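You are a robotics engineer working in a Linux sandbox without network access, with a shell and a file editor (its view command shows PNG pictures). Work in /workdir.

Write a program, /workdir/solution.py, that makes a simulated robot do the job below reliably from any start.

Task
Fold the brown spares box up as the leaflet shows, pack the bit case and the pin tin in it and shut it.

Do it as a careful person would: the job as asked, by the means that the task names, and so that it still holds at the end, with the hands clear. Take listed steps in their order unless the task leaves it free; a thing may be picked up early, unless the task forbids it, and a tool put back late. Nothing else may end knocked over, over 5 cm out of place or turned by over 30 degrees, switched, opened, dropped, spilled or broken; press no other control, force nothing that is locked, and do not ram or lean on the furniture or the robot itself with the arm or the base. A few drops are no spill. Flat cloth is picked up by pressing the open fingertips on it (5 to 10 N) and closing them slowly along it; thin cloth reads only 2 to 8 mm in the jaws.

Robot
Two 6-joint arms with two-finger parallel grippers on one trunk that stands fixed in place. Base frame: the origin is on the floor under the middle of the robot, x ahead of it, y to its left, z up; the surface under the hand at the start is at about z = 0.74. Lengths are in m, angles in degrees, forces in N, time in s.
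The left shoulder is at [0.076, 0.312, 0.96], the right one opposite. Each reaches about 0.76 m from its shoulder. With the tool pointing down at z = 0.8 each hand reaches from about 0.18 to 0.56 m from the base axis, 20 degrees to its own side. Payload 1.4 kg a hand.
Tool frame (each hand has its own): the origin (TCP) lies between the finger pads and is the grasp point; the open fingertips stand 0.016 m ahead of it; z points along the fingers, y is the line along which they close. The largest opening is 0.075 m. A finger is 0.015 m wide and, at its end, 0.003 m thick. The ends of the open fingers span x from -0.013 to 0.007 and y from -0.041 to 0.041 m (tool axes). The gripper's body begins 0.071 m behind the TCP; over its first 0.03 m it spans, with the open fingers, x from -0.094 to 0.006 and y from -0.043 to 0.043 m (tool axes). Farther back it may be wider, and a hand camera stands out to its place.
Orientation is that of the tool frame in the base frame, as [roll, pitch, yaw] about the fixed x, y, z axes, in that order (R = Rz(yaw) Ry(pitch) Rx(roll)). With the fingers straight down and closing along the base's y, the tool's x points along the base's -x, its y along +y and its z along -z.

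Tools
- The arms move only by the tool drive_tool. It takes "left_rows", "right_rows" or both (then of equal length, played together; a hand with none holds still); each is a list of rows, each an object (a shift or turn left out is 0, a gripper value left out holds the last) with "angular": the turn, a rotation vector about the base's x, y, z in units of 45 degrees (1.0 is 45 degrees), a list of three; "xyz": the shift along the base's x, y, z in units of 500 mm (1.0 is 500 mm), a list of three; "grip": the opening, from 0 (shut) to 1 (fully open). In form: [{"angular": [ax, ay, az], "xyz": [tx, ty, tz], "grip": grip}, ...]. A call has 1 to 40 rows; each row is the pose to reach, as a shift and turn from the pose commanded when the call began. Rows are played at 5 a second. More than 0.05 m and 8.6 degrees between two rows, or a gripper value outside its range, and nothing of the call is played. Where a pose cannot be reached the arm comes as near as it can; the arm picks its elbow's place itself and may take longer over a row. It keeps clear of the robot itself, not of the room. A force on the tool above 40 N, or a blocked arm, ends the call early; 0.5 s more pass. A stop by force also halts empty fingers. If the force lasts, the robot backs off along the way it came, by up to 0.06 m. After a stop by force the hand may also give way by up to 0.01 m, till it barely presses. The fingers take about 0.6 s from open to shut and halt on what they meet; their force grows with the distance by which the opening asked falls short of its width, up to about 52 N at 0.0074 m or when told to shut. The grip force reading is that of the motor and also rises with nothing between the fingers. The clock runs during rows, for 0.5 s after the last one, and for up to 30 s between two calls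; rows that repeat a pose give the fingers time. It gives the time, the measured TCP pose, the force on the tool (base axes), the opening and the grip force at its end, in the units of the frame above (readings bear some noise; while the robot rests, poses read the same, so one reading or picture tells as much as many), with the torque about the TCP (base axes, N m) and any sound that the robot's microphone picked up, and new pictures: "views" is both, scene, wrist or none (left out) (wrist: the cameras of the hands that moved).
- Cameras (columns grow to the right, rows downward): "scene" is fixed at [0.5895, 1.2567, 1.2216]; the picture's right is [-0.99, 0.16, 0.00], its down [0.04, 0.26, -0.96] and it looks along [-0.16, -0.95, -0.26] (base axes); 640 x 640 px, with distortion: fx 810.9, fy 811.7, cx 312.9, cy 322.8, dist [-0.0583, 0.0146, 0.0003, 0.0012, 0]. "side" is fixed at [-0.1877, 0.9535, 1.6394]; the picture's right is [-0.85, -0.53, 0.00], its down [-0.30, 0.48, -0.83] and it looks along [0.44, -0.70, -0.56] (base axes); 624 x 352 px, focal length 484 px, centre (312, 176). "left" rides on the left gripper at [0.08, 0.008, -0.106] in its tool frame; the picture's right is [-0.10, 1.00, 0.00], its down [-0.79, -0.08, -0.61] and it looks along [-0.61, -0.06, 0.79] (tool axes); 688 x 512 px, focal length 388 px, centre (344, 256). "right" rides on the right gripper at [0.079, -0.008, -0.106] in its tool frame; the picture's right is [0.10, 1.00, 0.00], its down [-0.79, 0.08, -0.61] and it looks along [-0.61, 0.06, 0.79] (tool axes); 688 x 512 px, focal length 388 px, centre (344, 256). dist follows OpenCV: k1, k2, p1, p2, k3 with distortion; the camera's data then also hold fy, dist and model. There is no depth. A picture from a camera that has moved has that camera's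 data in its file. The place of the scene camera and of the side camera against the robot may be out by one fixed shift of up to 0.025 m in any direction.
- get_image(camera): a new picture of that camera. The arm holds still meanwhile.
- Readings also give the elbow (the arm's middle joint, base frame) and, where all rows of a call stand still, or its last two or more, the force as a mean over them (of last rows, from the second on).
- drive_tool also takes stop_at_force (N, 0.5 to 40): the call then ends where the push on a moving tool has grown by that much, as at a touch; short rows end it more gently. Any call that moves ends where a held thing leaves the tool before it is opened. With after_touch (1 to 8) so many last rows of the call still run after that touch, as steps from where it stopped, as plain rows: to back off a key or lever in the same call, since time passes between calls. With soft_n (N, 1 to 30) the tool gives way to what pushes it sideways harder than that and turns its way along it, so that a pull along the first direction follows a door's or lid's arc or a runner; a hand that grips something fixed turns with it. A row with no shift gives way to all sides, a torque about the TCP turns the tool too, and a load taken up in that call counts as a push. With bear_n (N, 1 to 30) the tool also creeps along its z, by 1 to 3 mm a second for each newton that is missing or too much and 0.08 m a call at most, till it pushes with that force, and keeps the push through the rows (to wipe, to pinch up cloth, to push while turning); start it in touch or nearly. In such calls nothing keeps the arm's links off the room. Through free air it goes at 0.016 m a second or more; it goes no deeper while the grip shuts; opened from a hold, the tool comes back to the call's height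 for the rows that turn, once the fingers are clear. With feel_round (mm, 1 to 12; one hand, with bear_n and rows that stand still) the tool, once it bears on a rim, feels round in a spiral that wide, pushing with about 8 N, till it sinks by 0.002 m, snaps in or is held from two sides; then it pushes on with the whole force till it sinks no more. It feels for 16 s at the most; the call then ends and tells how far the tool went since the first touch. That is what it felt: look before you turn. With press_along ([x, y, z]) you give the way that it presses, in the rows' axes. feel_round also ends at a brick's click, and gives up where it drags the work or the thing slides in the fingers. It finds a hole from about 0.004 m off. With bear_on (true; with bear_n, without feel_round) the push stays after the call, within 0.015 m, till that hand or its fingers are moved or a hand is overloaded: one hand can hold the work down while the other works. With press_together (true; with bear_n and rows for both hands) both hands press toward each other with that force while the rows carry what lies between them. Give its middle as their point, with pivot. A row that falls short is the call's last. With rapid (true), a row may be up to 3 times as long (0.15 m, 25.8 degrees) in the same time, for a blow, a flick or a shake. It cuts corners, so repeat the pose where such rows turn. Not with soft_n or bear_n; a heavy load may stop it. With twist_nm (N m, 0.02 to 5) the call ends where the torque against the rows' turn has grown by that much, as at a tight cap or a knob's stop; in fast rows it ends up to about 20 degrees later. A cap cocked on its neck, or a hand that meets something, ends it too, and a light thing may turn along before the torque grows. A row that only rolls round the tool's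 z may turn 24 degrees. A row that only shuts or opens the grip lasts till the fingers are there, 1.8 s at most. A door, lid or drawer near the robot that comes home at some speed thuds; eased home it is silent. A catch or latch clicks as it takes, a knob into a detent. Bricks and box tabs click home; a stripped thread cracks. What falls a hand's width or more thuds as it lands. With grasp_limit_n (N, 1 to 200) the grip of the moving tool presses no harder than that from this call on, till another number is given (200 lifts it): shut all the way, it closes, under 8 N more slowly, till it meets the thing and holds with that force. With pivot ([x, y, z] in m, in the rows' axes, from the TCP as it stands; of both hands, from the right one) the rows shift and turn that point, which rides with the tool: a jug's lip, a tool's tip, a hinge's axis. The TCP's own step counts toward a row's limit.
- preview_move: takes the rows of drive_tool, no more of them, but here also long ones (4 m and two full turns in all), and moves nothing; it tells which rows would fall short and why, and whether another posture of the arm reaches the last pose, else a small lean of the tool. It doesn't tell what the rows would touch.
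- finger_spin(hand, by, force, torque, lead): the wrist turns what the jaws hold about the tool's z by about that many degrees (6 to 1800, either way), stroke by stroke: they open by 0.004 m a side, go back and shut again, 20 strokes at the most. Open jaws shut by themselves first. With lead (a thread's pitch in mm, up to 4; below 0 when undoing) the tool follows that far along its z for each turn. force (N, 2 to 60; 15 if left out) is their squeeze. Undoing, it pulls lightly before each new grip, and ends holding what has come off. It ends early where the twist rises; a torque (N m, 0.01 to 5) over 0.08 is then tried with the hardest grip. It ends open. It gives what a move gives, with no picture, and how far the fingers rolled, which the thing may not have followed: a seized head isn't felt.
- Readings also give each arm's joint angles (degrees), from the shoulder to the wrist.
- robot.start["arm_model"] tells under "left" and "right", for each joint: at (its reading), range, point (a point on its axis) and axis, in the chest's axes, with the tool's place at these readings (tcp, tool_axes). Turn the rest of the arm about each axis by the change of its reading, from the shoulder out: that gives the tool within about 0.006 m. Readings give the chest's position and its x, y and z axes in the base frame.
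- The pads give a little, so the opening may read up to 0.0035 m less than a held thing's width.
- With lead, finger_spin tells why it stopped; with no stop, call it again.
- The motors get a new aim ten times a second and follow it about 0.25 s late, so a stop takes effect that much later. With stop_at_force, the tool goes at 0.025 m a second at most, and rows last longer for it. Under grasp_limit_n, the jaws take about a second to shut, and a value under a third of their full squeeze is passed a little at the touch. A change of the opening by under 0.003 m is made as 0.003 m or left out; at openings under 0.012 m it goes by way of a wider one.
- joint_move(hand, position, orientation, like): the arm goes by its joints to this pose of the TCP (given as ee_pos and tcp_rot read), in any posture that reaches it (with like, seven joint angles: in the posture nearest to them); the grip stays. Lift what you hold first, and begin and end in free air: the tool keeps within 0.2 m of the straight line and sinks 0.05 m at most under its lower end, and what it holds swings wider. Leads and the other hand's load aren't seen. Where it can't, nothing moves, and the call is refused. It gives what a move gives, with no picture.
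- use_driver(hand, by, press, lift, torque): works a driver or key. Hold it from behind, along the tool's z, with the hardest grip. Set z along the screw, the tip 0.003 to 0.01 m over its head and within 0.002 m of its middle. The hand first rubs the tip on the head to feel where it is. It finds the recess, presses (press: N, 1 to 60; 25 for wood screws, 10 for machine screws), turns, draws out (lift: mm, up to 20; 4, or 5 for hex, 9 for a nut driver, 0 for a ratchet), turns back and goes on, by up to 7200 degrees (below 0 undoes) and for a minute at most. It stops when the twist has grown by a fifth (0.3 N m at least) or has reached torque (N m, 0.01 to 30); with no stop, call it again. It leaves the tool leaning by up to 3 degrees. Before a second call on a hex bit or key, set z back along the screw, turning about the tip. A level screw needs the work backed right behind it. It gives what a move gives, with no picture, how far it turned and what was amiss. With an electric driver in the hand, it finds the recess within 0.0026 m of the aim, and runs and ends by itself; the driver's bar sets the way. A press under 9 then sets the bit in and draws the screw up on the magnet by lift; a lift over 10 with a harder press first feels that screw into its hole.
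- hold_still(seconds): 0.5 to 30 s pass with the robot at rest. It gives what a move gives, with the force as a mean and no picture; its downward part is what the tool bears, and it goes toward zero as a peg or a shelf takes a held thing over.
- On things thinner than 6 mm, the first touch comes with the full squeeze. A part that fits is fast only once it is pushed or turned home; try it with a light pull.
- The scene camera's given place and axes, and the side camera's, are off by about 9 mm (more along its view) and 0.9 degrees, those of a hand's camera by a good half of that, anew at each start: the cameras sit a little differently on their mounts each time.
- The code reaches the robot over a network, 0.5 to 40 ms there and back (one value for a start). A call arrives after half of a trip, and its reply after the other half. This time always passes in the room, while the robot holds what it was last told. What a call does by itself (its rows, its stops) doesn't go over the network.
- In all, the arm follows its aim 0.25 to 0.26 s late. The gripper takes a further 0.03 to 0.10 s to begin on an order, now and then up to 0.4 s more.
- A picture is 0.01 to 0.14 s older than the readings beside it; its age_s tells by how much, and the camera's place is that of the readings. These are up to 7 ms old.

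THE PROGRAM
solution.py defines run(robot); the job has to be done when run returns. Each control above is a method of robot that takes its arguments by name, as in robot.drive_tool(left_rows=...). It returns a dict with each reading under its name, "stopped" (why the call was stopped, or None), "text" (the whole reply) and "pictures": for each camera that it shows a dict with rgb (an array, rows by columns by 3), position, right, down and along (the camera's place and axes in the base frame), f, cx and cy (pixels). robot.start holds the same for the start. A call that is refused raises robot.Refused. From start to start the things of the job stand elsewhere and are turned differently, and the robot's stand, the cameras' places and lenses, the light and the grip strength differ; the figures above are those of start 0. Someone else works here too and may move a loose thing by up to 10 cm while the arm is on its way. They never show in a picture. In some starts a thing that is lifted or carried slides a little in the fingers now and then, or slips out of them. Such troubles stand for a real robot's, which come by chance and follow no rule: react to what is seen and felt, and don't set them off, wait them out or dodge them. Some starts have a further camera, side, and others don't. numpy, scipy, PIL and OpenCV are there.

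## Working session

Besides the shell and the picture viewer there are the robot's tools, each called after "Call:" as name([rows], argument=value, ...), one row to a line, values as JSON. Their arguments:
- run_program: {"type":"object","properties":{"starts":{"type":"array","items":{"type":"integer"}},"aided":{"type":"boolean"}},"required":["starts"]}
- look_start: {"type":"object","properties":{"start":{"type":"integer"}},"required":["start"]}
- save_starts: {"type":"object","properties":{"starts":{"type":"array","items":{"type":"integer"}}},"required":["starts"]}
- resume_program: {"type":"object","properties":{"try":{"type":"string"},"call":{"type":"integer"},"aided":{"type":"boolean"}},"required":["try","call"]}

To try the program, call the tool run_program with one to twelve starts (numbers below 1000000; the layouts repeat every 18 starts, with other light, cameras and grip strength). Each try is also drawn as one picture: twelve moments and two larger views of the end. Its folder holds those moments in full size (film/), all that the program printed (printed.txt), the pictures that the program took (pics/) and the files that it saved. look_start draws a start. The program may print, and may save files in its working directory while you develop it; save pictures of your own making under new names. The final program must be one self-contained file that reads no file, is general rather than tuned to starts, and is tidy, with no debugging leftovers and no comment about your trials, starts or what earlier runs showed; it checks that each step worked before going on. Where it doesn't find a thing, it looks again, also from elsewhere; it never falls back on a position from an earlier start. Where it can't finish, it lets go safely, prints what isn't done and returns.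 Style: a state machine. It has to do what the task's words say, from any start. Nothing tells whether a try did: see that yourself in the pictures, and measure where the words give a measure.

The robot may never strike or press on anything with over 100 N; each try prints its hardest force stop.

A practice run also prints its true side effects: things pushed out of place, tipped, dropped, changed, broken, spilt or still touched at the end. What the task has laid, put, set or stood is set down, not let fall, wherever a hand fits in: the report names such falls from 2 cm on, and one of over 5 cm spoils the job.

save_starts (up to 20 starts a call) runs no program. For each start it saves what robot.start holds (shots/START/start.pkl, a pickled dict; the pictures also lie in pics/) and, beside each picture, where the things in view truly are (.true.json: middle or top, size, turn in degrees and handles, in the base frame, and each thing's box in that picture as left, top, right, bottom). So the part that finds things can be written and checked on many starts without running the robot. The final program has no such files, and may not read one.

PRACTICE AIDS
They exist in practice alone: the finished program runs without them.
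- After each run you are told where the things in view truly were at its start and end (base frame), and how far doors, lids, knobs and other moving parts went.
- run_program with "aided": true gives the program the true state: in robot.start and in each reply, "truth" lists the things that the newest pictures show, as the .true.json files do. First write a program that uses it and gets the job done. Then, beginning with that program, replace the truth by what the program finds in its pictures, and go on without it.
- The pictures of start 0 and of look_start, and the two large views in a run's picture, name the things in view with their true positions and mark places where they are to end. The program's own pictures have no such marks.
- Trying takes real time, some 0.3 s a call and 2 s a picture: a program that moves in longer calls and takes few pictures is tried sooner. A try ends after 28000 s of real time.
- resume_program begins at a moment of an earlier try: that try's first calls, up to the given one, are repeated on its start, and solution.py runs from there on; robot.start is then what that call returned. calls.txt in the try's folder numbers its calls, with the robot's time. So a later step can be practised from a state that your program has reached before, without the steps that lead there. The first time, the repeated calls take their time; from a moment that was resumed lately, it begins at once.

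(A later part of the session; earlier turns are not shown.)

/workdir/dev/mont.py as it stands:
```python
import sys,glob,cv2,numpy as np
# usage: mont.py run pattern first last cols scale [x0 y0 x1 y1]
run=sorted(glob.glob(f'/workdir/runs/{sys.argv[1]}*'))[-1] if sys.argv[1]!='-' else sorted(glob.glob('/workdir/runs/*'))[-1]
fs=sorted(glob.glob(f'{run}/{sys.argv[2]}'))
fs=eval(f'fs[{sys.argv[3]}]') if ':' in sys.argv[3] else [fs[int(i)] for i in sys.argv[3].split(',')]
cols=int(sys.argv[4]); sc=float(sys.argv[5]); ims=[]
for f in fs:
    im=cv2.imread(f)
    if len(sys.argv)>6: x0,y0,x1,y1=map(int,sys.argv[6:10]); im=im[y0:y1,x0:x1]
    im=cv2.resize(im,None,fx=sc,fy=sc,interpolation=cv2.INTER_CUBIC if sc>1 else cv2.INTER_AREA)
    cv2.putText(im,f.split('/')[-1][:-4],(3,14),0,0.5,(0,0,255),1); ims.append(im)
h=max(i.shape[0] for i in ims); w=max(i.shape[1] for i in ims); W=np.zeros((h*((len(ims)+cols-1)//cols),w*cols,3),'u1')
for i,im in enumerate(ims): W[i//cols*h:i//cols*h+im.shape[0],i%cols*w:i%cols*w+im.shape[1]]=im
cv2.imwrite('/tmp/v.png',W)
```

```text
truly, at the start (base frame, m): brown spares box middle [0.317, -0.077, 0.741], turned -65.0 degrees; bit case middle [0.457, -0.245, 0.749], turned -25.0 degrees; brown spares box inside top [0.319, -0.076, 0.743], turned -65.0 degrees; pin tin middle [0.342, 0.172, 0.749], turned 87.0 degrees; brown spares box right front ear middle [0.287, -0.215, 0.741], turned to -0.0 degrees (shut 90.0, open 0.0); brown spares box left side middle [0.269, 0.026, 0.741], turned to 0.0 degrees (shut 90.0, open 0.0); brown spares box right side middle [0.365, -0.18, 0.741], turned to 0.0 degrees (shut 90.0, open 0.0); brown spares box left back ear middle [0.344, 0.06, 0.741], turned to 0.0 degrees (shut 90.0, open 0.0);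 brown spares box left front ear middle [0.192, -0.01, 0.741], turned to -0.0 degrees (shut 90.0, open 0.0); brown spares box front wall middle [0.241, -0.112, 0.741], turned to -0.0 degrees (shut 90.0, open 0.0); brown spares box wall top middle [0.219, -0.122, 0.741], turned to -0.0 degrees (shut 90.0, open 0.0); brown spares box right back ear middle [0.439, -0.145, 0.741], turned to 0.0 degrees (shut 90.0, open 0.0); brown spares box inner wall middle [0.197, -0.133, 0.741], turned to 0.0 degrees (shut 90.0, open 0.0); brown spares box left lid wing middle [0.423, 0.085, 0.741], turned to 0.0 degrees (shut 90.0, open 0.0); brown spares box back wall middle [0.393, -0.042, 0.741], turned to -0.0 degrees (shut 90.0, open 0.0); brown spares box lid middle [0.463, -0.009, 0.741], turned to -0.0 degrees (shut 90.0, open 0.0)
truly, at the end (base frame, m): brown spares box middle [0.345, 0.102, 0.741], turned -84.0 degrees; bit case middle [0.349, 0.068, 0.752], turned 7.0 degrees; brown spares box inside top [0.347, 0.102, 0.743], turned -84.0 degrees; pin tin middle [0.343, 0.138, 0.752], turned 5.0 degrees; brown spares box left side middle [0.336, 0.193, 0.763], turned to 91.3 degrees (shut 90.0, open 0.0); brown spares box left lid wing middle [0.342, 0.187, 0.766], turned to 95.9 degrees (shut 90.0, open 0.0); brown spares box left front ear middle [0.281, 0.16, 0.762], turned to 89.6 degrees (shut 90.0, open 0.0); brown spares box wall top middle [0.287, 0.096, 0.785], turned to 79.2 degrees (shut 90.0, open 0.0); brown spares box left back ear middle [0.397, 0.174, 0.762], turned to 89.4 degrees (shut 90.0, open 0.0); brown spares box lid middle [0.352, 0.103, 0.782], turned to 95.1 degrees (shut 90.0, open 0.0); brown spares box inner wall middle [0.291, 0.096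, 0.765], turned to 99.7 degrees (shut 90.0, open 0.0); brown spares box front wall middle [0.284, 0.096, 0.763], turned to 89.4 degrees (shut 90.0, open 0.0); brown spares box lid flap middle [0.296, 0.097, 0.763], turned to 84.5 degrees (shut 90.0, open 0.0); box leaflet middle [0.493, -0.524, 0.873], turned -104.0 degrees; brown spares box back wall middle [0.408, 0.108, 0.763], turned to 87.3 degrees (shut 90.0, open 0.0); brown spares box right front ear middle [0.294, 0.032, 0.763], turned to 89.5 degrees (shut 90.0, open 0.0)
truly, parts that move: brown spares box right front ear turns from 90 (shut) to 0 (open) degrees: -0 at the start, -3.8 to 152.7 on the way, 89.5 at the end; brown spares box left side turns from 90 (shut) to 0 (open) degrees: 0 at the start, 0 to 135.2 on the way, 91.3 at the end; brown spares box right side turns from 90 (shut) to 0 (open) degrees: 0 at the start, 0 to 136.3 on the way, 89.6 at the end; brown spares box left back ear turns from 90 (shut) to 0 (open) degrees: 0 at the start, -1.8 to 163.6 on the way, 89.4 at the end; brown spares box left front ear turns from 90 (shut) to 0 (open) degrees: -0 at the start, -1.8 to 149.7 on the way, 89.6 at the end; brown spares box front wall turns from 90 (shut) to 0 (open) degrees: -0 at the start, -0 to 91.4 on the way, 89.4 at the end; brown spares box wall top turns from 90 (shut) to 0 (open) degrees: -0 at the start, -0 to 87.6 on the way, 79.2 at the end; brown spares box right back ear turns from 90 (shut) to 0 (open) degrees: 0 at the start, -3.8 to 162.1 on the way, 89.7 at the end
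find the blank
move the pin tin out of the way
put the box in place
feel the base
lift the left side
fold the left side up
lift the right side
fold the right side up
fold the left ears in
fold the right ears in
fold the front up
roll the front over until its tabs click
put the box in place
fold the back up
crease the lid
fold the left wing in
fold the right wing in
fold the flap in
pack the bit case
pack the pin tin
shut the lid
The box is folded, packed and shut.

start 227: the program ran to its end; ended at 887 s after 420 calls; force stops 0; side effects: none; picture: runs/129_start227/film.png
truly, at the start (base frame, m): brown spares box middle [0.457, 0.059, 0.741], turned 163.0 degrees; bit case middle [0.609, -0.18, 0.749], turned 4.0 degrees; brown spares box inside top [0.456, 0.057, 0.743], turned 163.0 degrees; pin tin middle [0.635, 0.152, 0.749], turned 112.0 degrees; brown spares box right front ear middle [0.375, 0.174, 0.741], turned to -0.0 degrees (shut 90.0, open 0.0); brown spares box right side middle [0.349, 0.092, 0.741], turned to 0.0 degrees (shut 90.0, open 0.0); box leaflet middle [0.626, -0.468, 0.873], turned -93.0 degrees; brown spares box right back ear middle [0.325, 0.013, 0.741], turned to 0.0 degrees (shut 90.0, open 0.0); brown spares box front wall middle [0.482, 0.138, 0.741], turned to -0.0 degrees (shut 90.0, open 0.0); brown spares box wall top middle [0.489, 0.162, 0.741], turned to -0.0 degrees (shut 90.0, open 0.0); brown spares box inner wall middle [0.496, 0.185, 0.741], turned to 0.0 degrees (shut 90.0, open 0.0); brown spares box right lid wing middle [0.31, -0.067, 0.741], turned to 0.0 degrees (shut 90.0, open 0.0); brown spares box back wall middle [0.432, -0.021, 0.741], turned to -0.0 degrees (shut 90.0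, open 0.0); brown spares box lid middle [0.409, -0.095, 0.741], turned to -0.0 degrees (shut 90.0, open 0.0); brown spares box lid flap middle [0.387, -0.165, 0.741], turned to 0.0 degrees (shut 90.0, open 0.0); brown spares box left front ear middle [0.59, 0.106, 0.741], turned to -0.0 degrees (shut 90.0, open 0.0)
truly, at the end (base frame, m): brown spares box middle [0.33, 0.109, 0.741], turned -83.0 degrees; bit case middle [0.334, 0.075, 0.752], turned 7.0 degrees; brown spares box inside top [0.331, 0.109, 0.743], turned -83.0 degrees; pin tin middle [0.324, 0.145, 0.752], turned 6.0 degrees; brown spares box left side middle [0.319, 0.2, 0.763], turned to 89.5 degrees (shut 90.0, open 0.0); brown spares box left lid wing middle [0.325, 0.195, 0.766], turned to 93.7 degrees (shut 90.0, open 0.0); brown spares box left front ear middle [0.264, 0.166, 0.763], turned to 89.6 degrees (shut 90.0, open 0.0); brown spares box wall top middle [0.272, 0.102, 0.785], turned to 76.8 degrees (shut 90.0, open 0.0); brown spares box left back ear middle [0.38, 0.183, 0.763], turned to 89.6 degrees (shut 90.0, open 0.0); brown spares box lid middle [0.337, 0.11, 0.782], turned to 95.0 degrees (shut 90.0, open 0.0); brown spares box inner wall middle [0.275, 0.103, 0.765], turned to 102.0 degrees (shut 90.0, open 0.0); brown spares box front wall middle [0.268, 0.102, 0.763], turned to 89.5 degrees (shut 90.0, open 0.0); brown spares box lid flap middle [0.28, 0.103, 0.763], turned to 84.6 degrees (shut 90.0, open 0.0); brown spares box back wall middle [0.392, 0.116, 0.763], turned to 87.3 degrees (shut 90.0, open 0.0); brown spares box right front ear middle [0.279, 0.038, 0.763], turned to 89.6 degrees (shut 90.0, open 0.0); brown spares box right lid wing middle [0.345,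 0.024, 0.766], turned to 92.9 degrees (shut 90.0, open 0.0)
truly, parts that move: brown spares box right front ear turns from 90 (shut) to 0 (open) degrees: -0 at the start, -6.5 to 158.5 on the way, 89.6 at the end; brown spares box right side turns from 90 (shut) to 0 (open) degrees: 0 at the start, -0.1 to 137.5 on the way, 89.5 at the end; brown spares box right back ear turns from 90 (shut) to 0 (open) degrees: 0 at the start, -6.5 to 161.3 on the way, 89.8 at the end; brown spares box front wall turns from 90 (shut) to 0 (open) degrees: -0 at the start, -0.1 to 91.5 on the way, 89.5 at the end; brown spares box wall top turns from 90 (shut) to 0 (open) degrees: -0 at the start, -0.2 to 81.6 on the way, 76.8 at the end; brown spares box inner wall turns from 90 (shut) to 0 (open) degrees: 0 at the start, 0 to 111.4 on the way, 102 at the end; brown spares box right lid wing turns from 90 (shut) to 0 (open) degrees: 0 at the start, 0 to 172 on the way, 92.9 at the end; brown spares box back wall turns from 90 (shut) to 0 (open) degrees: -0 at the start, -0.5 to 90.6 on the way, 87.3 at the end
find the blank
put the box in place
put the box in place
put the box in place
move the pin tin out of the way
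put the box in place
put the box in place
feel the base
lift the left side
fold the left side up
lift the right side
fold the right side up
fold the left ears in
fold the right ears in
fold the front up
roll the front over until its tabs click
put the box in place
fold the back up
crease the lid
fold the left wing in
fold the right wing in
fold the flap in
pack the bit case
pack the pin tin
shut the lid
The box is folded, packed and shut.
```

```bash
cd /workdir && cmp solution.py /tmp/final_129.py && ls runs | tail -15 && python3 dev/mont.py 129_start218 'pics/*.png' -8: 4 0.6 && cp /tmp/v.png /tmp/v218.png && python3 dev/mont.py 129_start219 'pics/*.png' -8: 4 0.6 && cp /tmp/v.png /tmp/v219.png; ls runs/129_start218/pics | tail -20; cat runs/129_start218/printed.txt
```

```text
128_start207
128_start208
128_start209
129_start216
129_start217
129_start218
129_start219
129_start220
129_start221
129_start222
129_start223
129_start224
129_start225
129_start226
129_start227
385_left.json
385_left.png
386_right.json
386_right.png
389_left.json
389_left.png
397_left.json
397_left.png
401_left.json
401_left.png
403_left.json
403_left.png
404_right.json
404_right.png
406_left.json
406_left.png
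421_left.json
421_left.png
422_right.json
422_right.png
find the blank
move the pin tin out of the way
put the box in place
feel the base
lift the left side
fold the left side up
lift the right side
fold the right side up
fold the left ears in
fold the right ears in
fold the front up
roll the front over until its tabs click
put the box in place
fold the back up
crease the lid
fold the left wing in
fold the right wing in
fold the flap in
pack the bit case
pack the pin tin
shut the lid
The box is folded, packed and shut.
```

View /tmp/v218.png

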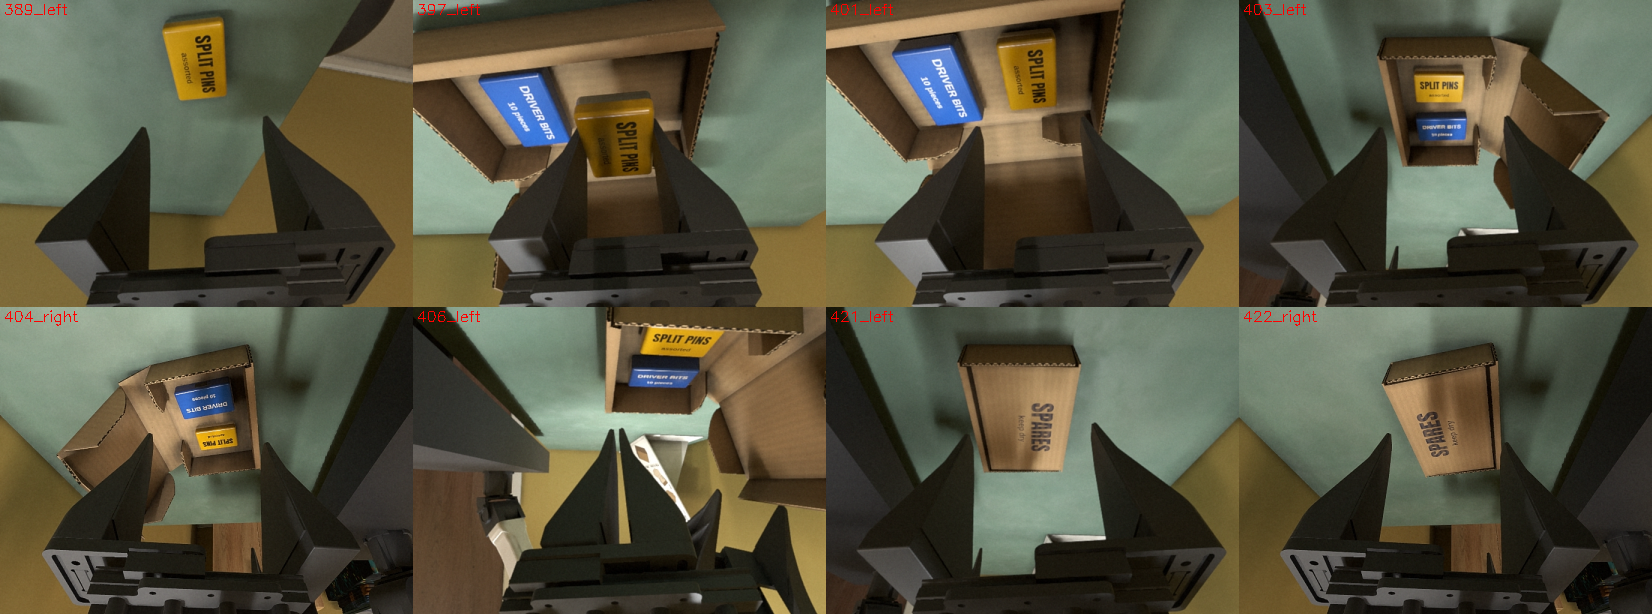

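View /tmp/v219.png

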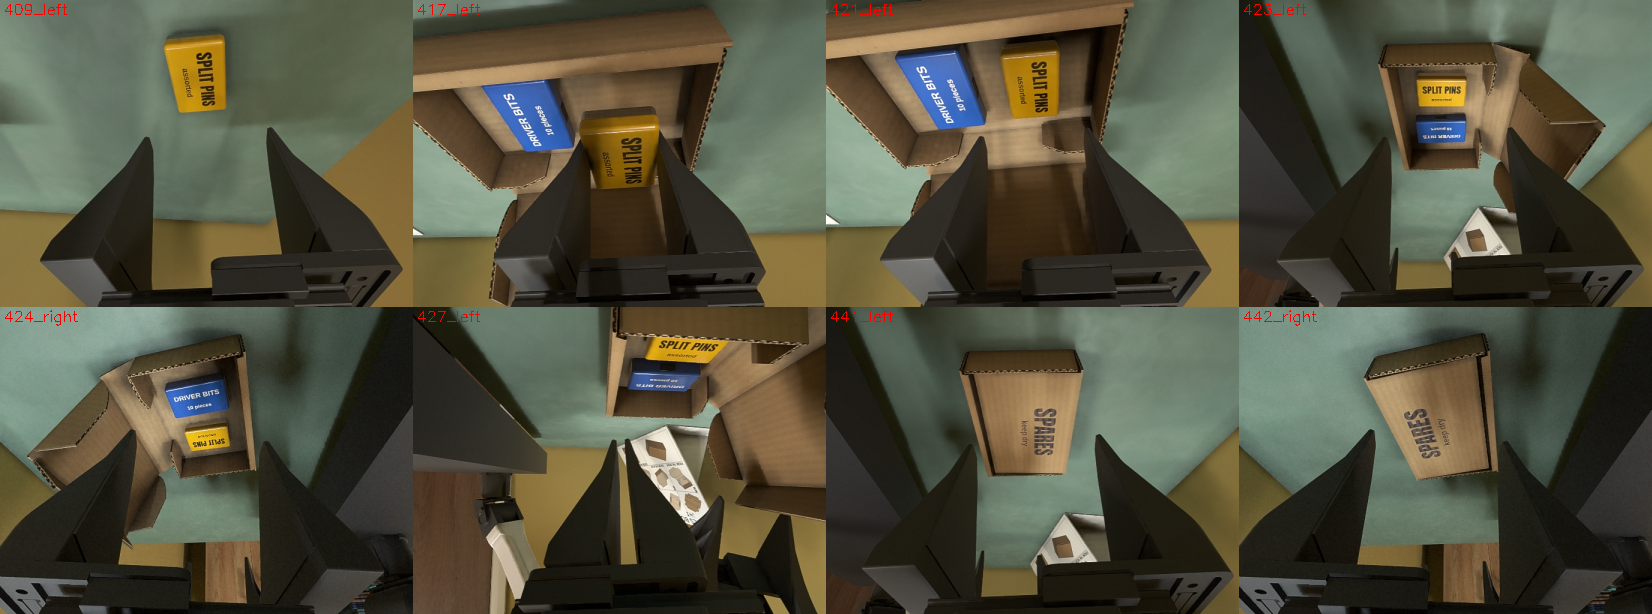

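```bash
cd /workdir && cat runs/129_start224/printed.txt; ls runs/129_start224; grep -n -i "block\|left the tool" runs/129_start224/calls.txt | head; sed -n 1,90p runs/129_start224/calls.txt | cut -c1-220
```

```text
find the blank
move the bit case out of the way
move the pin tin out of the way
  trouble: stopped in row 6 (left hand): the held thing left the tool; the commanded pose is now the measured one
put the box in place
put the box in place
move the pin tin out of the way
  trouble: stopped in row 30 (left hand): the arm was blocked (forearm on something outside); the commanded pose is now the measured one
move the pin tin out of the way
  trouble: the pin tin is not where it was
find the pin tin
feel the base
lift the left side
fold the left side up
lift the right side
fold the right side up
fold the left ears in
fold the right ears in
fold the front up
roll the front over until its tabs click
put the box in place
fold the back up
crease the lid
fold the left wing in
fold the right wing in
fold the flap in
pack the bit case
pack the pin tin
shut the lid
The box is folded, packed and shut.
calls.txt
film
film.png
pics
printed.txt
solution.py
1 2.6 s drive_tool
2 2.6 s get_image
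3 2.7 s get_image
4 4.9 s drive_tool
5 4.9 s get_image
6 5.0 s get_image
7 7.5 s drive_tool
8 9.6 s drive_tool
9 9.7 s get_image
10 11.9 s drive_tool
11 11.9 s get_image
12 13.9 s drive_tool
13 13.9 s get_image
14 15.9 s drive_tool
15 15.9 s get_image
16 19.2 s drive_tool
17 19.2 s get_image
18 21.8 s drive_tool
19 21.8 s get_image
20 23.8 s drive_tool
21 23.9 s get_image
22 26.1 s drive_tool
23 26.1 s get_image
24 29.3 s drive_tool
25 29.3 s get_image
26 33.5 s drive_tool
27 36.5 s drive_tool
28 36.5 s get_image
29 38.8 s drive_tool
30 38.8 s get_image
31 41.0 s drive_tool
32 41.0 s get_image
33 43.0 s drive_tool
34 43.0 s get_image
35 46.2 s drive_tool
36 46.3 s get_image
37 49.1 s drive_tool
38 49.1 s get_image
39 51.7 s drive_tool
40 51.7 s get_image
41 54.1 s drive_tool
42 54.2 s get_image
43 57.0 s drive_tool
44 57.0 s get_image
45 60.5 s drive_tool
46 60.5 s get_image
47 60.6 s get_image
48 64.2 s drive_tool
49 64.2 s get_image
50 64.3 s get_image
51 68.2 s drive_tool
52 68.3 s get_image
53 68.3 s get_image
54 72.4 s drive_tool
55 75.8 s drive_tool
56 75.8 s get_image
57 77.2 s drive_tool
58 80.1 s drive_tool
59 81.1 s drive_tool
60 82.0 s drive_tool
61 82.9 s drive_tool
62 85.1 s drive_tool
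63 86.4 s drive_tool
64 86.4 s get_image
65 90.3 s drive_tool
66 90.3 s get_image
67 90.3 s get_image
68 94.0 s drive_tool
69 97.4 s drive_tool
70 97.4 s get_image
71 98.8 s drive_tool
72 99.9 s drive_tool
73 102.9 s drive_tool
74 103.8 s drive_tool
75 105.3 s drive_tool
76 106.1 s joint_move
77 107.4 s drive_tool
78 109.3 s drive_tool
79 110.1 s joint_move
80 111.4 s drive_tool
81 115.2 s drive_tool
82 115.2 s get_image
83 115.3 s get_image
84 119.0 s drive_tool
85 119.1 s get_image
86 120.2 s drive_tool
87 126.6 s drive_tool
88 127.6 s drive_tool
89 130.3 s drive_tool
90 131.8 s drive_tool
```

```bash
cd /workdir && wc -l src/* && cat src/8_job*
```

```text
  141 src/1_math.py
  274 src/2_arm.py
  120 src/3_box.py
  224 src/4_see.py
  317 src/5_base.py
  542 src/6_fold.py
  193 src/7_pack.py
  137 src/8_job.py
 1948 total
# ---------------------------------------------------------------- the state machine

# the part of the table that the hands need for folding
WORK_ROOM = np.array([(0.2, 0.31), (0.5, 0.36), (0.56, 0.28), (0.48, -0.06), (0.39, -0.105), (0.26, -0.075)])


@dataclass
class State:
    """A step of the job: whether it is done, how to do it, and the angles it is to leave."""
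    name: str
    done: bool
    action: Callable
    angles: dict = field(default_factory=dict)
    tries: int = 4


def stages(where, goal):
    """The poses by way of which the box goes to the goal: a long turn is made there, in parts."""
    turned = wrap(yaw_of(goal) - yaw_of(where))
    if abs(turned) < 50:
        return [goal]
    parts = int(abs(turned) / 55) + 1
    return [on_table(*goal[:2, 3], yaw_of(where) + turned * i / parts)
            for i in range(int(gap(where, goal)[0] < 0.025), parts + 1)]


class Job(Folder, Packer):
    def __init__(self, robot):
        super().__init__(robot)
        self.tries = Counter()   # how often each state has been run
        self.failed = False      # whether the last one ran into trouble

    def slack(self, folding):
        """How loosely the box may be placed: least after trouble, and more the longer it has been tried."""
        if self.failed:
            return 0.4
        if not folding:
            return 2
        return 1.2 if self.box["left side"] > 9 else min(1.2, 0.66 + 0.04 * self.tries["put the box in place"])

    def swept(self, poses):
        """The table map's cells that the box needs to pass through these poses."""
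        return distance_to(footprint([solid for a, b in zip(poses, poses[1:]) for s in np.linspace(0, 1, 12)
                                      for solid in self.box.at(blend(a, b, s)).solids()])) < 0.012

    def placing(self, folding):
        """The states that bring the box to its place and keep the items out of its and the hands' way."""
        goal = LID_PLACE if self.latched else TRAY_PLACE
        distance, angle = gap(self.box.pose, goal)
        placed = max(distance / 0.014, angle / 4) < self.slack(folding)
        poses = [self.box.pose] + ([self.box.pose] if placed else stages(self.box.pose, goal))
        room = footprint([WORK_ROOM] if folding else [])
        for name in ITEMS:
            yield State(f"move the {name} out of the way",
                        not self.in_the_way(name, self.swept(poses[:2]) | room & placed),
                        partial(self.move, name, partial(self.plan_parking, name, self.swept(poses) | room)), tries=8)
        yield State("put the box in place", placed,
                    partial(self.slide if self.standing_sides() else self.drag, poses[1]), tries=22)

    def states(self):
        """All states in the leaflet's order."""
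        yield State("find the blank", self.calibrated, self.calibrate, tries=5)
        if not self.calibrated:
            return
        box = self.box
        shut, folding = box["back"] + box["lid"] > 170, box["flap"] < 45
        if not shut:
            for name in ITEMS:
                yield State(f"find the {name}", name in self.items, partial(self.find, name), tries=8)
            yield from self.placing(folding)
        if not self.latched:
            yield State("feel the base", self.felt, self.feel_base)
            for side in SIDES:
                name = side + " side"
                yield State(f"lift the {name}", box[name] > (9 if side in self.lifted else 30),
                            partial(self.lift_side, side), {name: 16}, 8)
                upright = box[name] > (55 if box[side + " back ear"] > 30 else 67)
                yield State(f"fold the {name} up", upright, partial(self.fold_side, side), {name: 77})
            for side in SIDES:
                ends = [end for end in ("back", "front") if box[f"{side} {end} ear"] < 65]
                yield State(f"fold the {side} ears in", not ends and box[side + " side"] > 69,
                            partial(self.fold_ears, side, ends),
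                            {side + " side": 78, side + " front ear": 88, side + " back ear": 88})
            yield State("fold the front up", box["front"] > 30, self.raise_front, {"front": 45})
        yield State("roll the front over until its tabs click", self.latched, self.roll_front,
                    {**ROLLED, "left side": 88, "right side": 88})
        yield State("fold the back up", box["back"] > 32, self.raise_back, {"back": 44, "lid": 1})
        yield State("crease the lid", box["lid"] > 20, self.crease_lid, {"lid": 31})
        for side in SIDES:
            name = side + " wing"
            yield State(f"fold the {name} in", box[name] > 70 and side not in self.unsquared,
                        partial(self.fold_wing if box["flap"] < 20 else self.square_wing, side), {name: 89})
        yield State("fold the flap in", not folding, self.fold_flap, {"flap": 61})
        for name in ITEMS:
            yield State(f"pack the {name}", shut or self.packed(name),
                        partial(self.move, name, partial(self.plan_packing, name)), tries=8)
        yield State("shut the lid", shut, self.shut, {**swing(180), "flap": 87})

    def back_off(self, side):
        """Stop pushing, let go and draw the hand away."""
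        self.rig.relax(side)
        arm = self.rig[side]
        way = arm.way.opened(min(WIDE, arm.opening + 16))
        self.play({side: [way]}, hold=0.6, grasp_limit_n=FULL_GRIP)
        for path in ([way.back(35), way.back(35).up(40)], [way.back(35)], [way.up(50)],
                     [self.homeward(side, way, 30).up(35)]):
            if way.pose[2, 3] < TABLE + 0.22 and self.fits(side, path, leeway=0):
                return self.play({side: path}, 0.08)

    def attempt(self, action, *arguments):
        """Run an action. Gives whether it went through; if not, the hands are left free."""
        try:
            action(*arguments)
            return True
        except Trouble as trouble:
            print("  trouble:", trouble)
        for side in SIDES:
            with suppress(Trouble):
                self.back_off(side)
        return False

    def run(self):
        while state := next((state for state in self.states() if not state.done), None):
            self.tries[state.name] += 1
            if self.tries[state.name] > state.tries:
                break
            print(state.name)
            self.failed = not self.attempt(state.action)
            if self.calibrated and not any(self.attempt(self.look, state.angles) for _ in range(2)):
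                break
        self.attempt(self.park, *SIDES)
        undone = [state.name for state in self.states() if not state.done]
        print("Not done: " + "; ".join(undone) if undone else "The box is folded, packed and shut.")


def run(robot):
    Job(robot).run()
```

View /workdir/runs/129_start224/film.png

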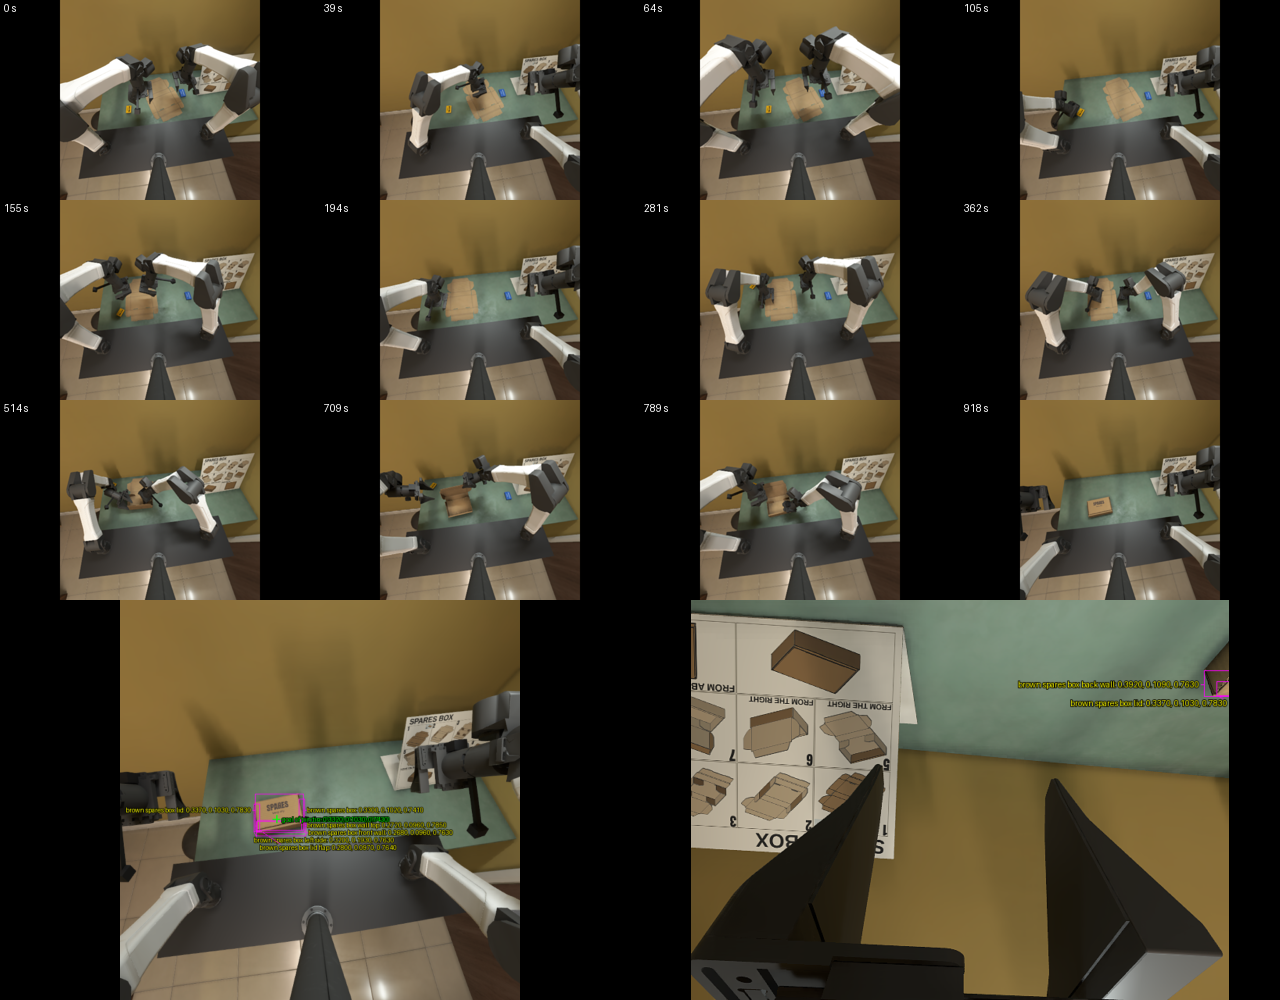

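```bash
cd /workdir && cat src/7_pack.py; sed -n 90,150p runs/129_start224/calls.txt | tr '\n' ';'; ls runs/129_start224/pics | grep png | sed -n 25,70p | tr '\n' ' '
```

```text
# ---------------------------------------------------------------- packing

SLOTS = {"bit case": -35, "pin tin": 37}                  # v of each item's place in the box
HOMES = {"left": (0.35, 0.34), "right": (0.35, -0.11)}    # where each hand has things best in reach
PACKING_LEANS = (15, 7, 22, 29)                           # those that keep the hand off lid and front
HOVER, LOW, HIGH = 70, 14, 53                             # heights of looking, carrying and passing the walls, mm


def raised(where, mm):
    return pose(p=Z * mm * MM) @ where


def holding(where, lean):
    """The open jaws across an item."""
    return touch(where, (0, 0, 3.5 + 7 * sin(lean)), hand(0, lean), WIDE - 3)


class Packer(Bench):
    """The moves that fetch the items, park them and put them in the box. A plan is
    the hand to use, its waypoints from hovering over the item on, and the skill to use them."""

    def packed(self, name):
        """Whether the item lies in its own half of the box."""
        if not self.inside(name):
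            return False
        u, v, _ = apply(inv(self.box.pose), item_solid(name, self.items[name])).T / MM
        v = v * np.sign(SLOTS[name])
        return -54 < u.min() and u.max() < 58 and -8 < v.min() and v.max() < 81

    def in_the_way(self, name, zone):
        return (name in self.items and not self.inside(name)
                and (footprint([item_solid(name, self.items[name])]) & zone).any())

    def hands_for(self, name):
        return sorted(SIDES, key=lambda side: np.linalg.norm(self.items[name][:2, 3] - self.rig[side].points[0, :2]))

    def clear(self, name, poses, height):
        """Whether the item can pass through these poses at this height (mm)."""
        solids = self.box.solids() + [item_solid(other, self.items[other]) for other in self.items if other != name]
        blocked = footprint([solid for solid in solids if solid[:, 2].max() > TABLE + (height - 4) * MM])
        blocked = (distance_to(blocked) < 0.008) | (self.room < 0.008)
        blocked &= distance_to(footprint([item_solid(name, poses[0])])) > 0.008
        swept = [item_solid(name, blend(a, b, s)) for a, b in zip(poses, poses[1:]) for s in np.linspace(0, 1, 12)]
        return not (footprint(swept) & blocked).any()

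    def grips(self, side, where, leans, avoid):
        """An item's poses, either way round, and the leans in which this hand can take it."""
        for lean, flip in product(leans, (0, 180)):
            way = holding(where @ pose(turn(Z, flip)), lean)
            if self.fits(side, [way, way.up(HOVER)], avoid):
                yield where @ pose(turn(Z, flip)), lean

    def towpaths(self, name, side, ends, avoid):
        """The waypoints on which a fingertip on the item's top can tow it to one of the ends."""
        start = self.items[name]
        facing = self.rig[side].facing(start[:3, 3])

        def on_top(where, along, lean, turned, aside):
            return touch(pose(p=apply(where, X * along * MM)), (0, 0, ITEMS[name][2] + 2),
                         hand(facing + turned, lean, facing + aside))

        def coming(along, lean, *turns):
            return [on_top(start, along, 0.65 * lean, *turns).back(90).opened(WIDE), on_top(start, along, lean, *turns)]

        postures = product((0, 17, -17), (20, 32, 42, 52, 8, 62), (0, 60, -60, 100, -100), (0, 35, -35, 70, -70))
        postures = islice((posture for posture in postures if self.fits(side, coming(*posture)[::-1], avoid)), 16)
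        for end, (along, lean, *turns) in product(ends, postures):
            there = on_top(end, along, 20, *turns)
            ways = [*coming(along, lean, *turns), there, there.up(HOVER).opened(WIDE)]
            if self.fits(side, ways[:0:-1], avoid):
                yield ways

    def plan_packing(self, name):
        avoid = self.obstacles(name)
        for side in self.hands_for(name):
            slot, over, beside = (self.box.pose @ pose(p=np.array(spot) * MM) for spot in
                                  ((0, SLOTS[name], CARD), (-8, SLOTS[name], HIGH), (10, SIDES[side] * 155, 0)))
            for where, lean in self.grips(side, self.items[name], PACKING_LEANS, avoid):
                if self.inside(name):
                    route = [raised(where, HIGH)]
                else:
                    height = LOW if self.clear(name, [where, beside], LOW) else HIGH
                    route = [raised(where, height), raised(beside, height), raised(beside, HIGH)]
                ways = [holding(stop, lean) for stop in (*route, over, raised(slot, 32), slot)]
                narrow = [way.opened(ITEMS[name][1]) for way in ways]
                if self.fits(side, narrow[:-2], avoid) and self.fits(side, narrow[-3:]):
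                    ways = [holding(where, lean).up(HOVER), holding(where, lean), *ways]
                    return side, ways, partial(self.carry, into_box=True)
        return self.plan_parking(name, footprint([]))

    def plan_parking(self, name, zone):
        """Take the item as near to a hand's home as can be, outside the zone: carried, or else towed."""
        avoid, start = self.obstacles(name), self.items[name]
        others = [item_solid(other, self.items[other]) for other in self.items if other != name]
        space = np.min([distance_to(footprint(self.box.solids() + others)), distance_to(zone) + 0.02, self.room], 0)
        for side in self.hands_for(name):
            spots = np.array(list(product(np.arange(0.23, 0.58, 0.02), np.arange(-0.45, 0.55, 0.02))))
            spots = spots[(look_up(space, spots) > 0.065) & (SIDES[side] * (spots[:, 1] - self.box.pose[1, 3]) > 0)]
            spots = sorted(spots, key=lambda spot: np.linalg.norm(spot - HOMES[side]))
            for where, lean in self.grips(side, start, (15, 5, 27, 38), avoid):
                for spot, turned in product(spots[:25], (0, 40, -40, 80, -80)):
                    end = on_table(*spot, self.rig[side].facing(spot) + turned)
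                    ways = [holding(where, lean).up(HOVER)] + [holding(stop, lean) for stop in
                                                               (where, raised(where, LOW), raised(end, LOW), end)]
                    if (self.fits(side, [holding(end, 15).up(HOVER), holding(end, 15)], avoid)
                            and self.clear(name, [where, end], LOW) and self.fits(side, ways[2:], avoid)):
                        return side, ways, self.carry
            ends = (on_table(*spot, yaw_of(start)) for spot in spots if np.linalg.norm(spot - start[:2, 3]) > 0.03)
            ends = islice((end for end in ends if self.clear(name, [start, end], 0)), 25)
            ends = sorted(ends, key=lambda end: not any(self.grips(side, end, PACKING_LEANS[:2], avoid)))
            if ways := next(self.towpaths(name, side, ends, avoid), None):
                return side, ways, self.tow
        raise Trouble(f"no way to take the {name}")

    def sight(self, name, side):
        """Note the item from where the hand is or else from either side of there; forget it if it isn't seen."""
        way, avoid = self.risen(side), self.obstacles()
        misfit = self.note_item(name, [self.rig.view(side)])
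        for turned in (60, -60):
            path = [way, way.up(30), way.up(30).moved(about(way.pose[:3, 3], Z, turned))]
            if misfit > 16 and self.fits(side, path, avoid):
                self.play({side: path}, hold=0.4)
                misfit = self.note_item(name, [self.rig.view(side)])
                self.play({side: path[::-1]})
        if misfit > 16:
            self.items.pop(name)
            raise Trouble(f"the {name} is not where it was")

    def move(self, name, plan):
        """Hover over the item until a picture from there bears the plan out, and follow that."""
        for _ in range(4):
            (side, ways, skill), expected = plan(), self.items[name]
            self.park(OTHER[side])
            self.travel({side: ways[0]})
            self.sight(name, side)
            for found in (self.items[name], self.items[name] @ pose(turn(Z, 180))):
                distance, angle = gap(found, expected)
                if distance < 0.009 and angle < 8:
                    skill(name, side, [way.moved(found @ inv(expected)) for way in ways[:2]] + ways[2:])
                    return self.sight(name, side)
        raise Trouble(f"no steady view of the {name}")

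    def carry(self, name, side, ways, into_box=False):
        """Grip the item at the second waypoint and let it go at the last."""
        width, arm = ITEMS[name][1], self.rig[side]
        pick, *path = (way.opened(width - 16) for way in ways[1:])
        self.play({side: [ways[0], ways[1].up(14)]}, 0.12, hold=0)
        self.play({side: [ways[1]]}, 0.04)
        self.play({side: [pick]}, hold=0.8, grasp_limit_n=30)
        held = arm.opening
        if abs(held - width) > 6:
            raise Trouble(f"the {name} is not in the jaws")
        try:
            for way in path:
                if into_box and way is path[-2]:
                    self.confirm(side)
                self.play({side: [way]}, 0.04 if way is path[-1] else 0.14, carrying=True)
                if arm.opening < width - 6:
                    raise Trouble(f"the {name} has slipped out")
        except Trouble:
            self.items.pop(name)
            if arm.opening > width - 6:
                self.put_back(side, pick)
            raise
        loose = ways[-1].opened(held + 10)
        self.play({side: [loose, loose, loose.up(25), loose.up(HOVER).opened(held + 20)]}, grasp_limit_n=FULL_GRIP)

    def put_back(self, side, pick):
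        """Take what the hand holds back to where it was picked up, and lower it until it rests on something."""
        self.rig.relax(side)
        now, over = self.rig[side].way.opened(pick.opening), pick.up(HIGH + CARD)
        self.play({side: [now.up((over.pose - now.pose)[2, 3] / MM), over]}, carrying=True)
        self.play({side: [pick]}, 0.03, carrying=True, stop_at_force=8)

    def tow(self, name, side, ways):
        _, a, b, away = ways
        self.haul({side: [a, b]}, 8)
        self.play({side: [away]}, 0.12)

    def find(self, name):
        """Look for an item: over the whole table, then from close by at each part of it."""
        if self.note_item(name, self.survey()) < 30:
            return
        for side, spot in product(SIDES, product((0.3, 0.58), (0.12, 0.36))):
            target = np.array(spot) * (1, SIDES[side])
            way = viewpoint(target, self.rig[side].facing(target), 0.5 * target[0] - 0.05, 0.36)
            if self.fits(side, [way], self.obstacles()):
                self.park(OTHER[side])
                self.travel({side: way})
                if self.note_item(name, [self.rig.view(side)]) < 30:
                    return


90 131.8 s drive_tool;91 135.7 s drive_tool;92 135.7 s get_image;93 135.7 s get_image;94 139.5 s drive_tool;95 139.5 s get_image;96 140.7 s drive_tool;97 144.6 s drive_tool;98 145.6 s drive_tool;99 146.5 s drive_tool;100 147.4 s drive_tool;101 150.0 s drive_tool;102 151.5 s drive_tool;103 155.3 s drive_tool;104 155.3 s get_image;105 155.4 s get_image;106 159.3 s drive_tool;107 162.7 s drive_tool;108 162.7 s get_image;109 164.1 s drive_tool;110 170.6 s drive_tool;111 171.3 s joint_move;112 172.7 s drive_tool;113 174.6 s drive_tool;114 175.3 s joint_move;115 176.7 s drive_tool;116 180.5 s drive_tool;117 180.5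 s get_image;118 180.5 s get_image;119 184.4 s drive_tool;120 187.7 s drive_tool;121 187.8 s get_image;122 191.1 s drive_tool;123 191.2 s get_image;124 194.3 s drive_tool;125 197.7 s drive_tool;126 197.7 s get_image;127 200.9 s drive_tool;128 201.6 s joint_move;129 202.9 s drive_tool;130 204.9 s drive_tool;131 205.6 s joint_move;132 207.0 s drive_tool;133 210.6 s drive_tool;134 210.6 s get_image;135 210.6 s get_image;136 214.3 s drive_tool;137 214.3 s get_image;138 214.4 s get_image;139 218.0 s drive_tool;140 218.0 s get_image;141 218.1 s get_image;142 221.7 s drive_tool;143 221.7 s get_image;144 221.8 s get_image;145 225.4 s drive_tool;146 228.2 s drive_tool;147 228.2 s get_image;148 229.6 s drive_tool;149 230.7 s drive_tool;150 233.2 s drive_tool;050_left.png 053_left.png 055_left.png 056_right.png 059_left.png 060_right.png 062_left.png 063_right.png 067_right.png 077_right.png 079_left.png 080_right.png 084_left.png 099_left.png 100_right.png 103_left.png 112_left.png 113_right.png 115_left.png 126_left.png 127_right.png 130_left.png 141_left.png 142_right.png 146_left.png 148_left.png 152_left.png 161_left.png 162_right.png 164_left.png 165_right.png 168_left.png 169_right.png 171_left.png 172_right.png 175_left.png 184_right.png 190_left.png 191_right.png 194_left.png 202_left.png 203_right.png 205_left.png 215_left.png 216_right.png 218_right.png 
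```

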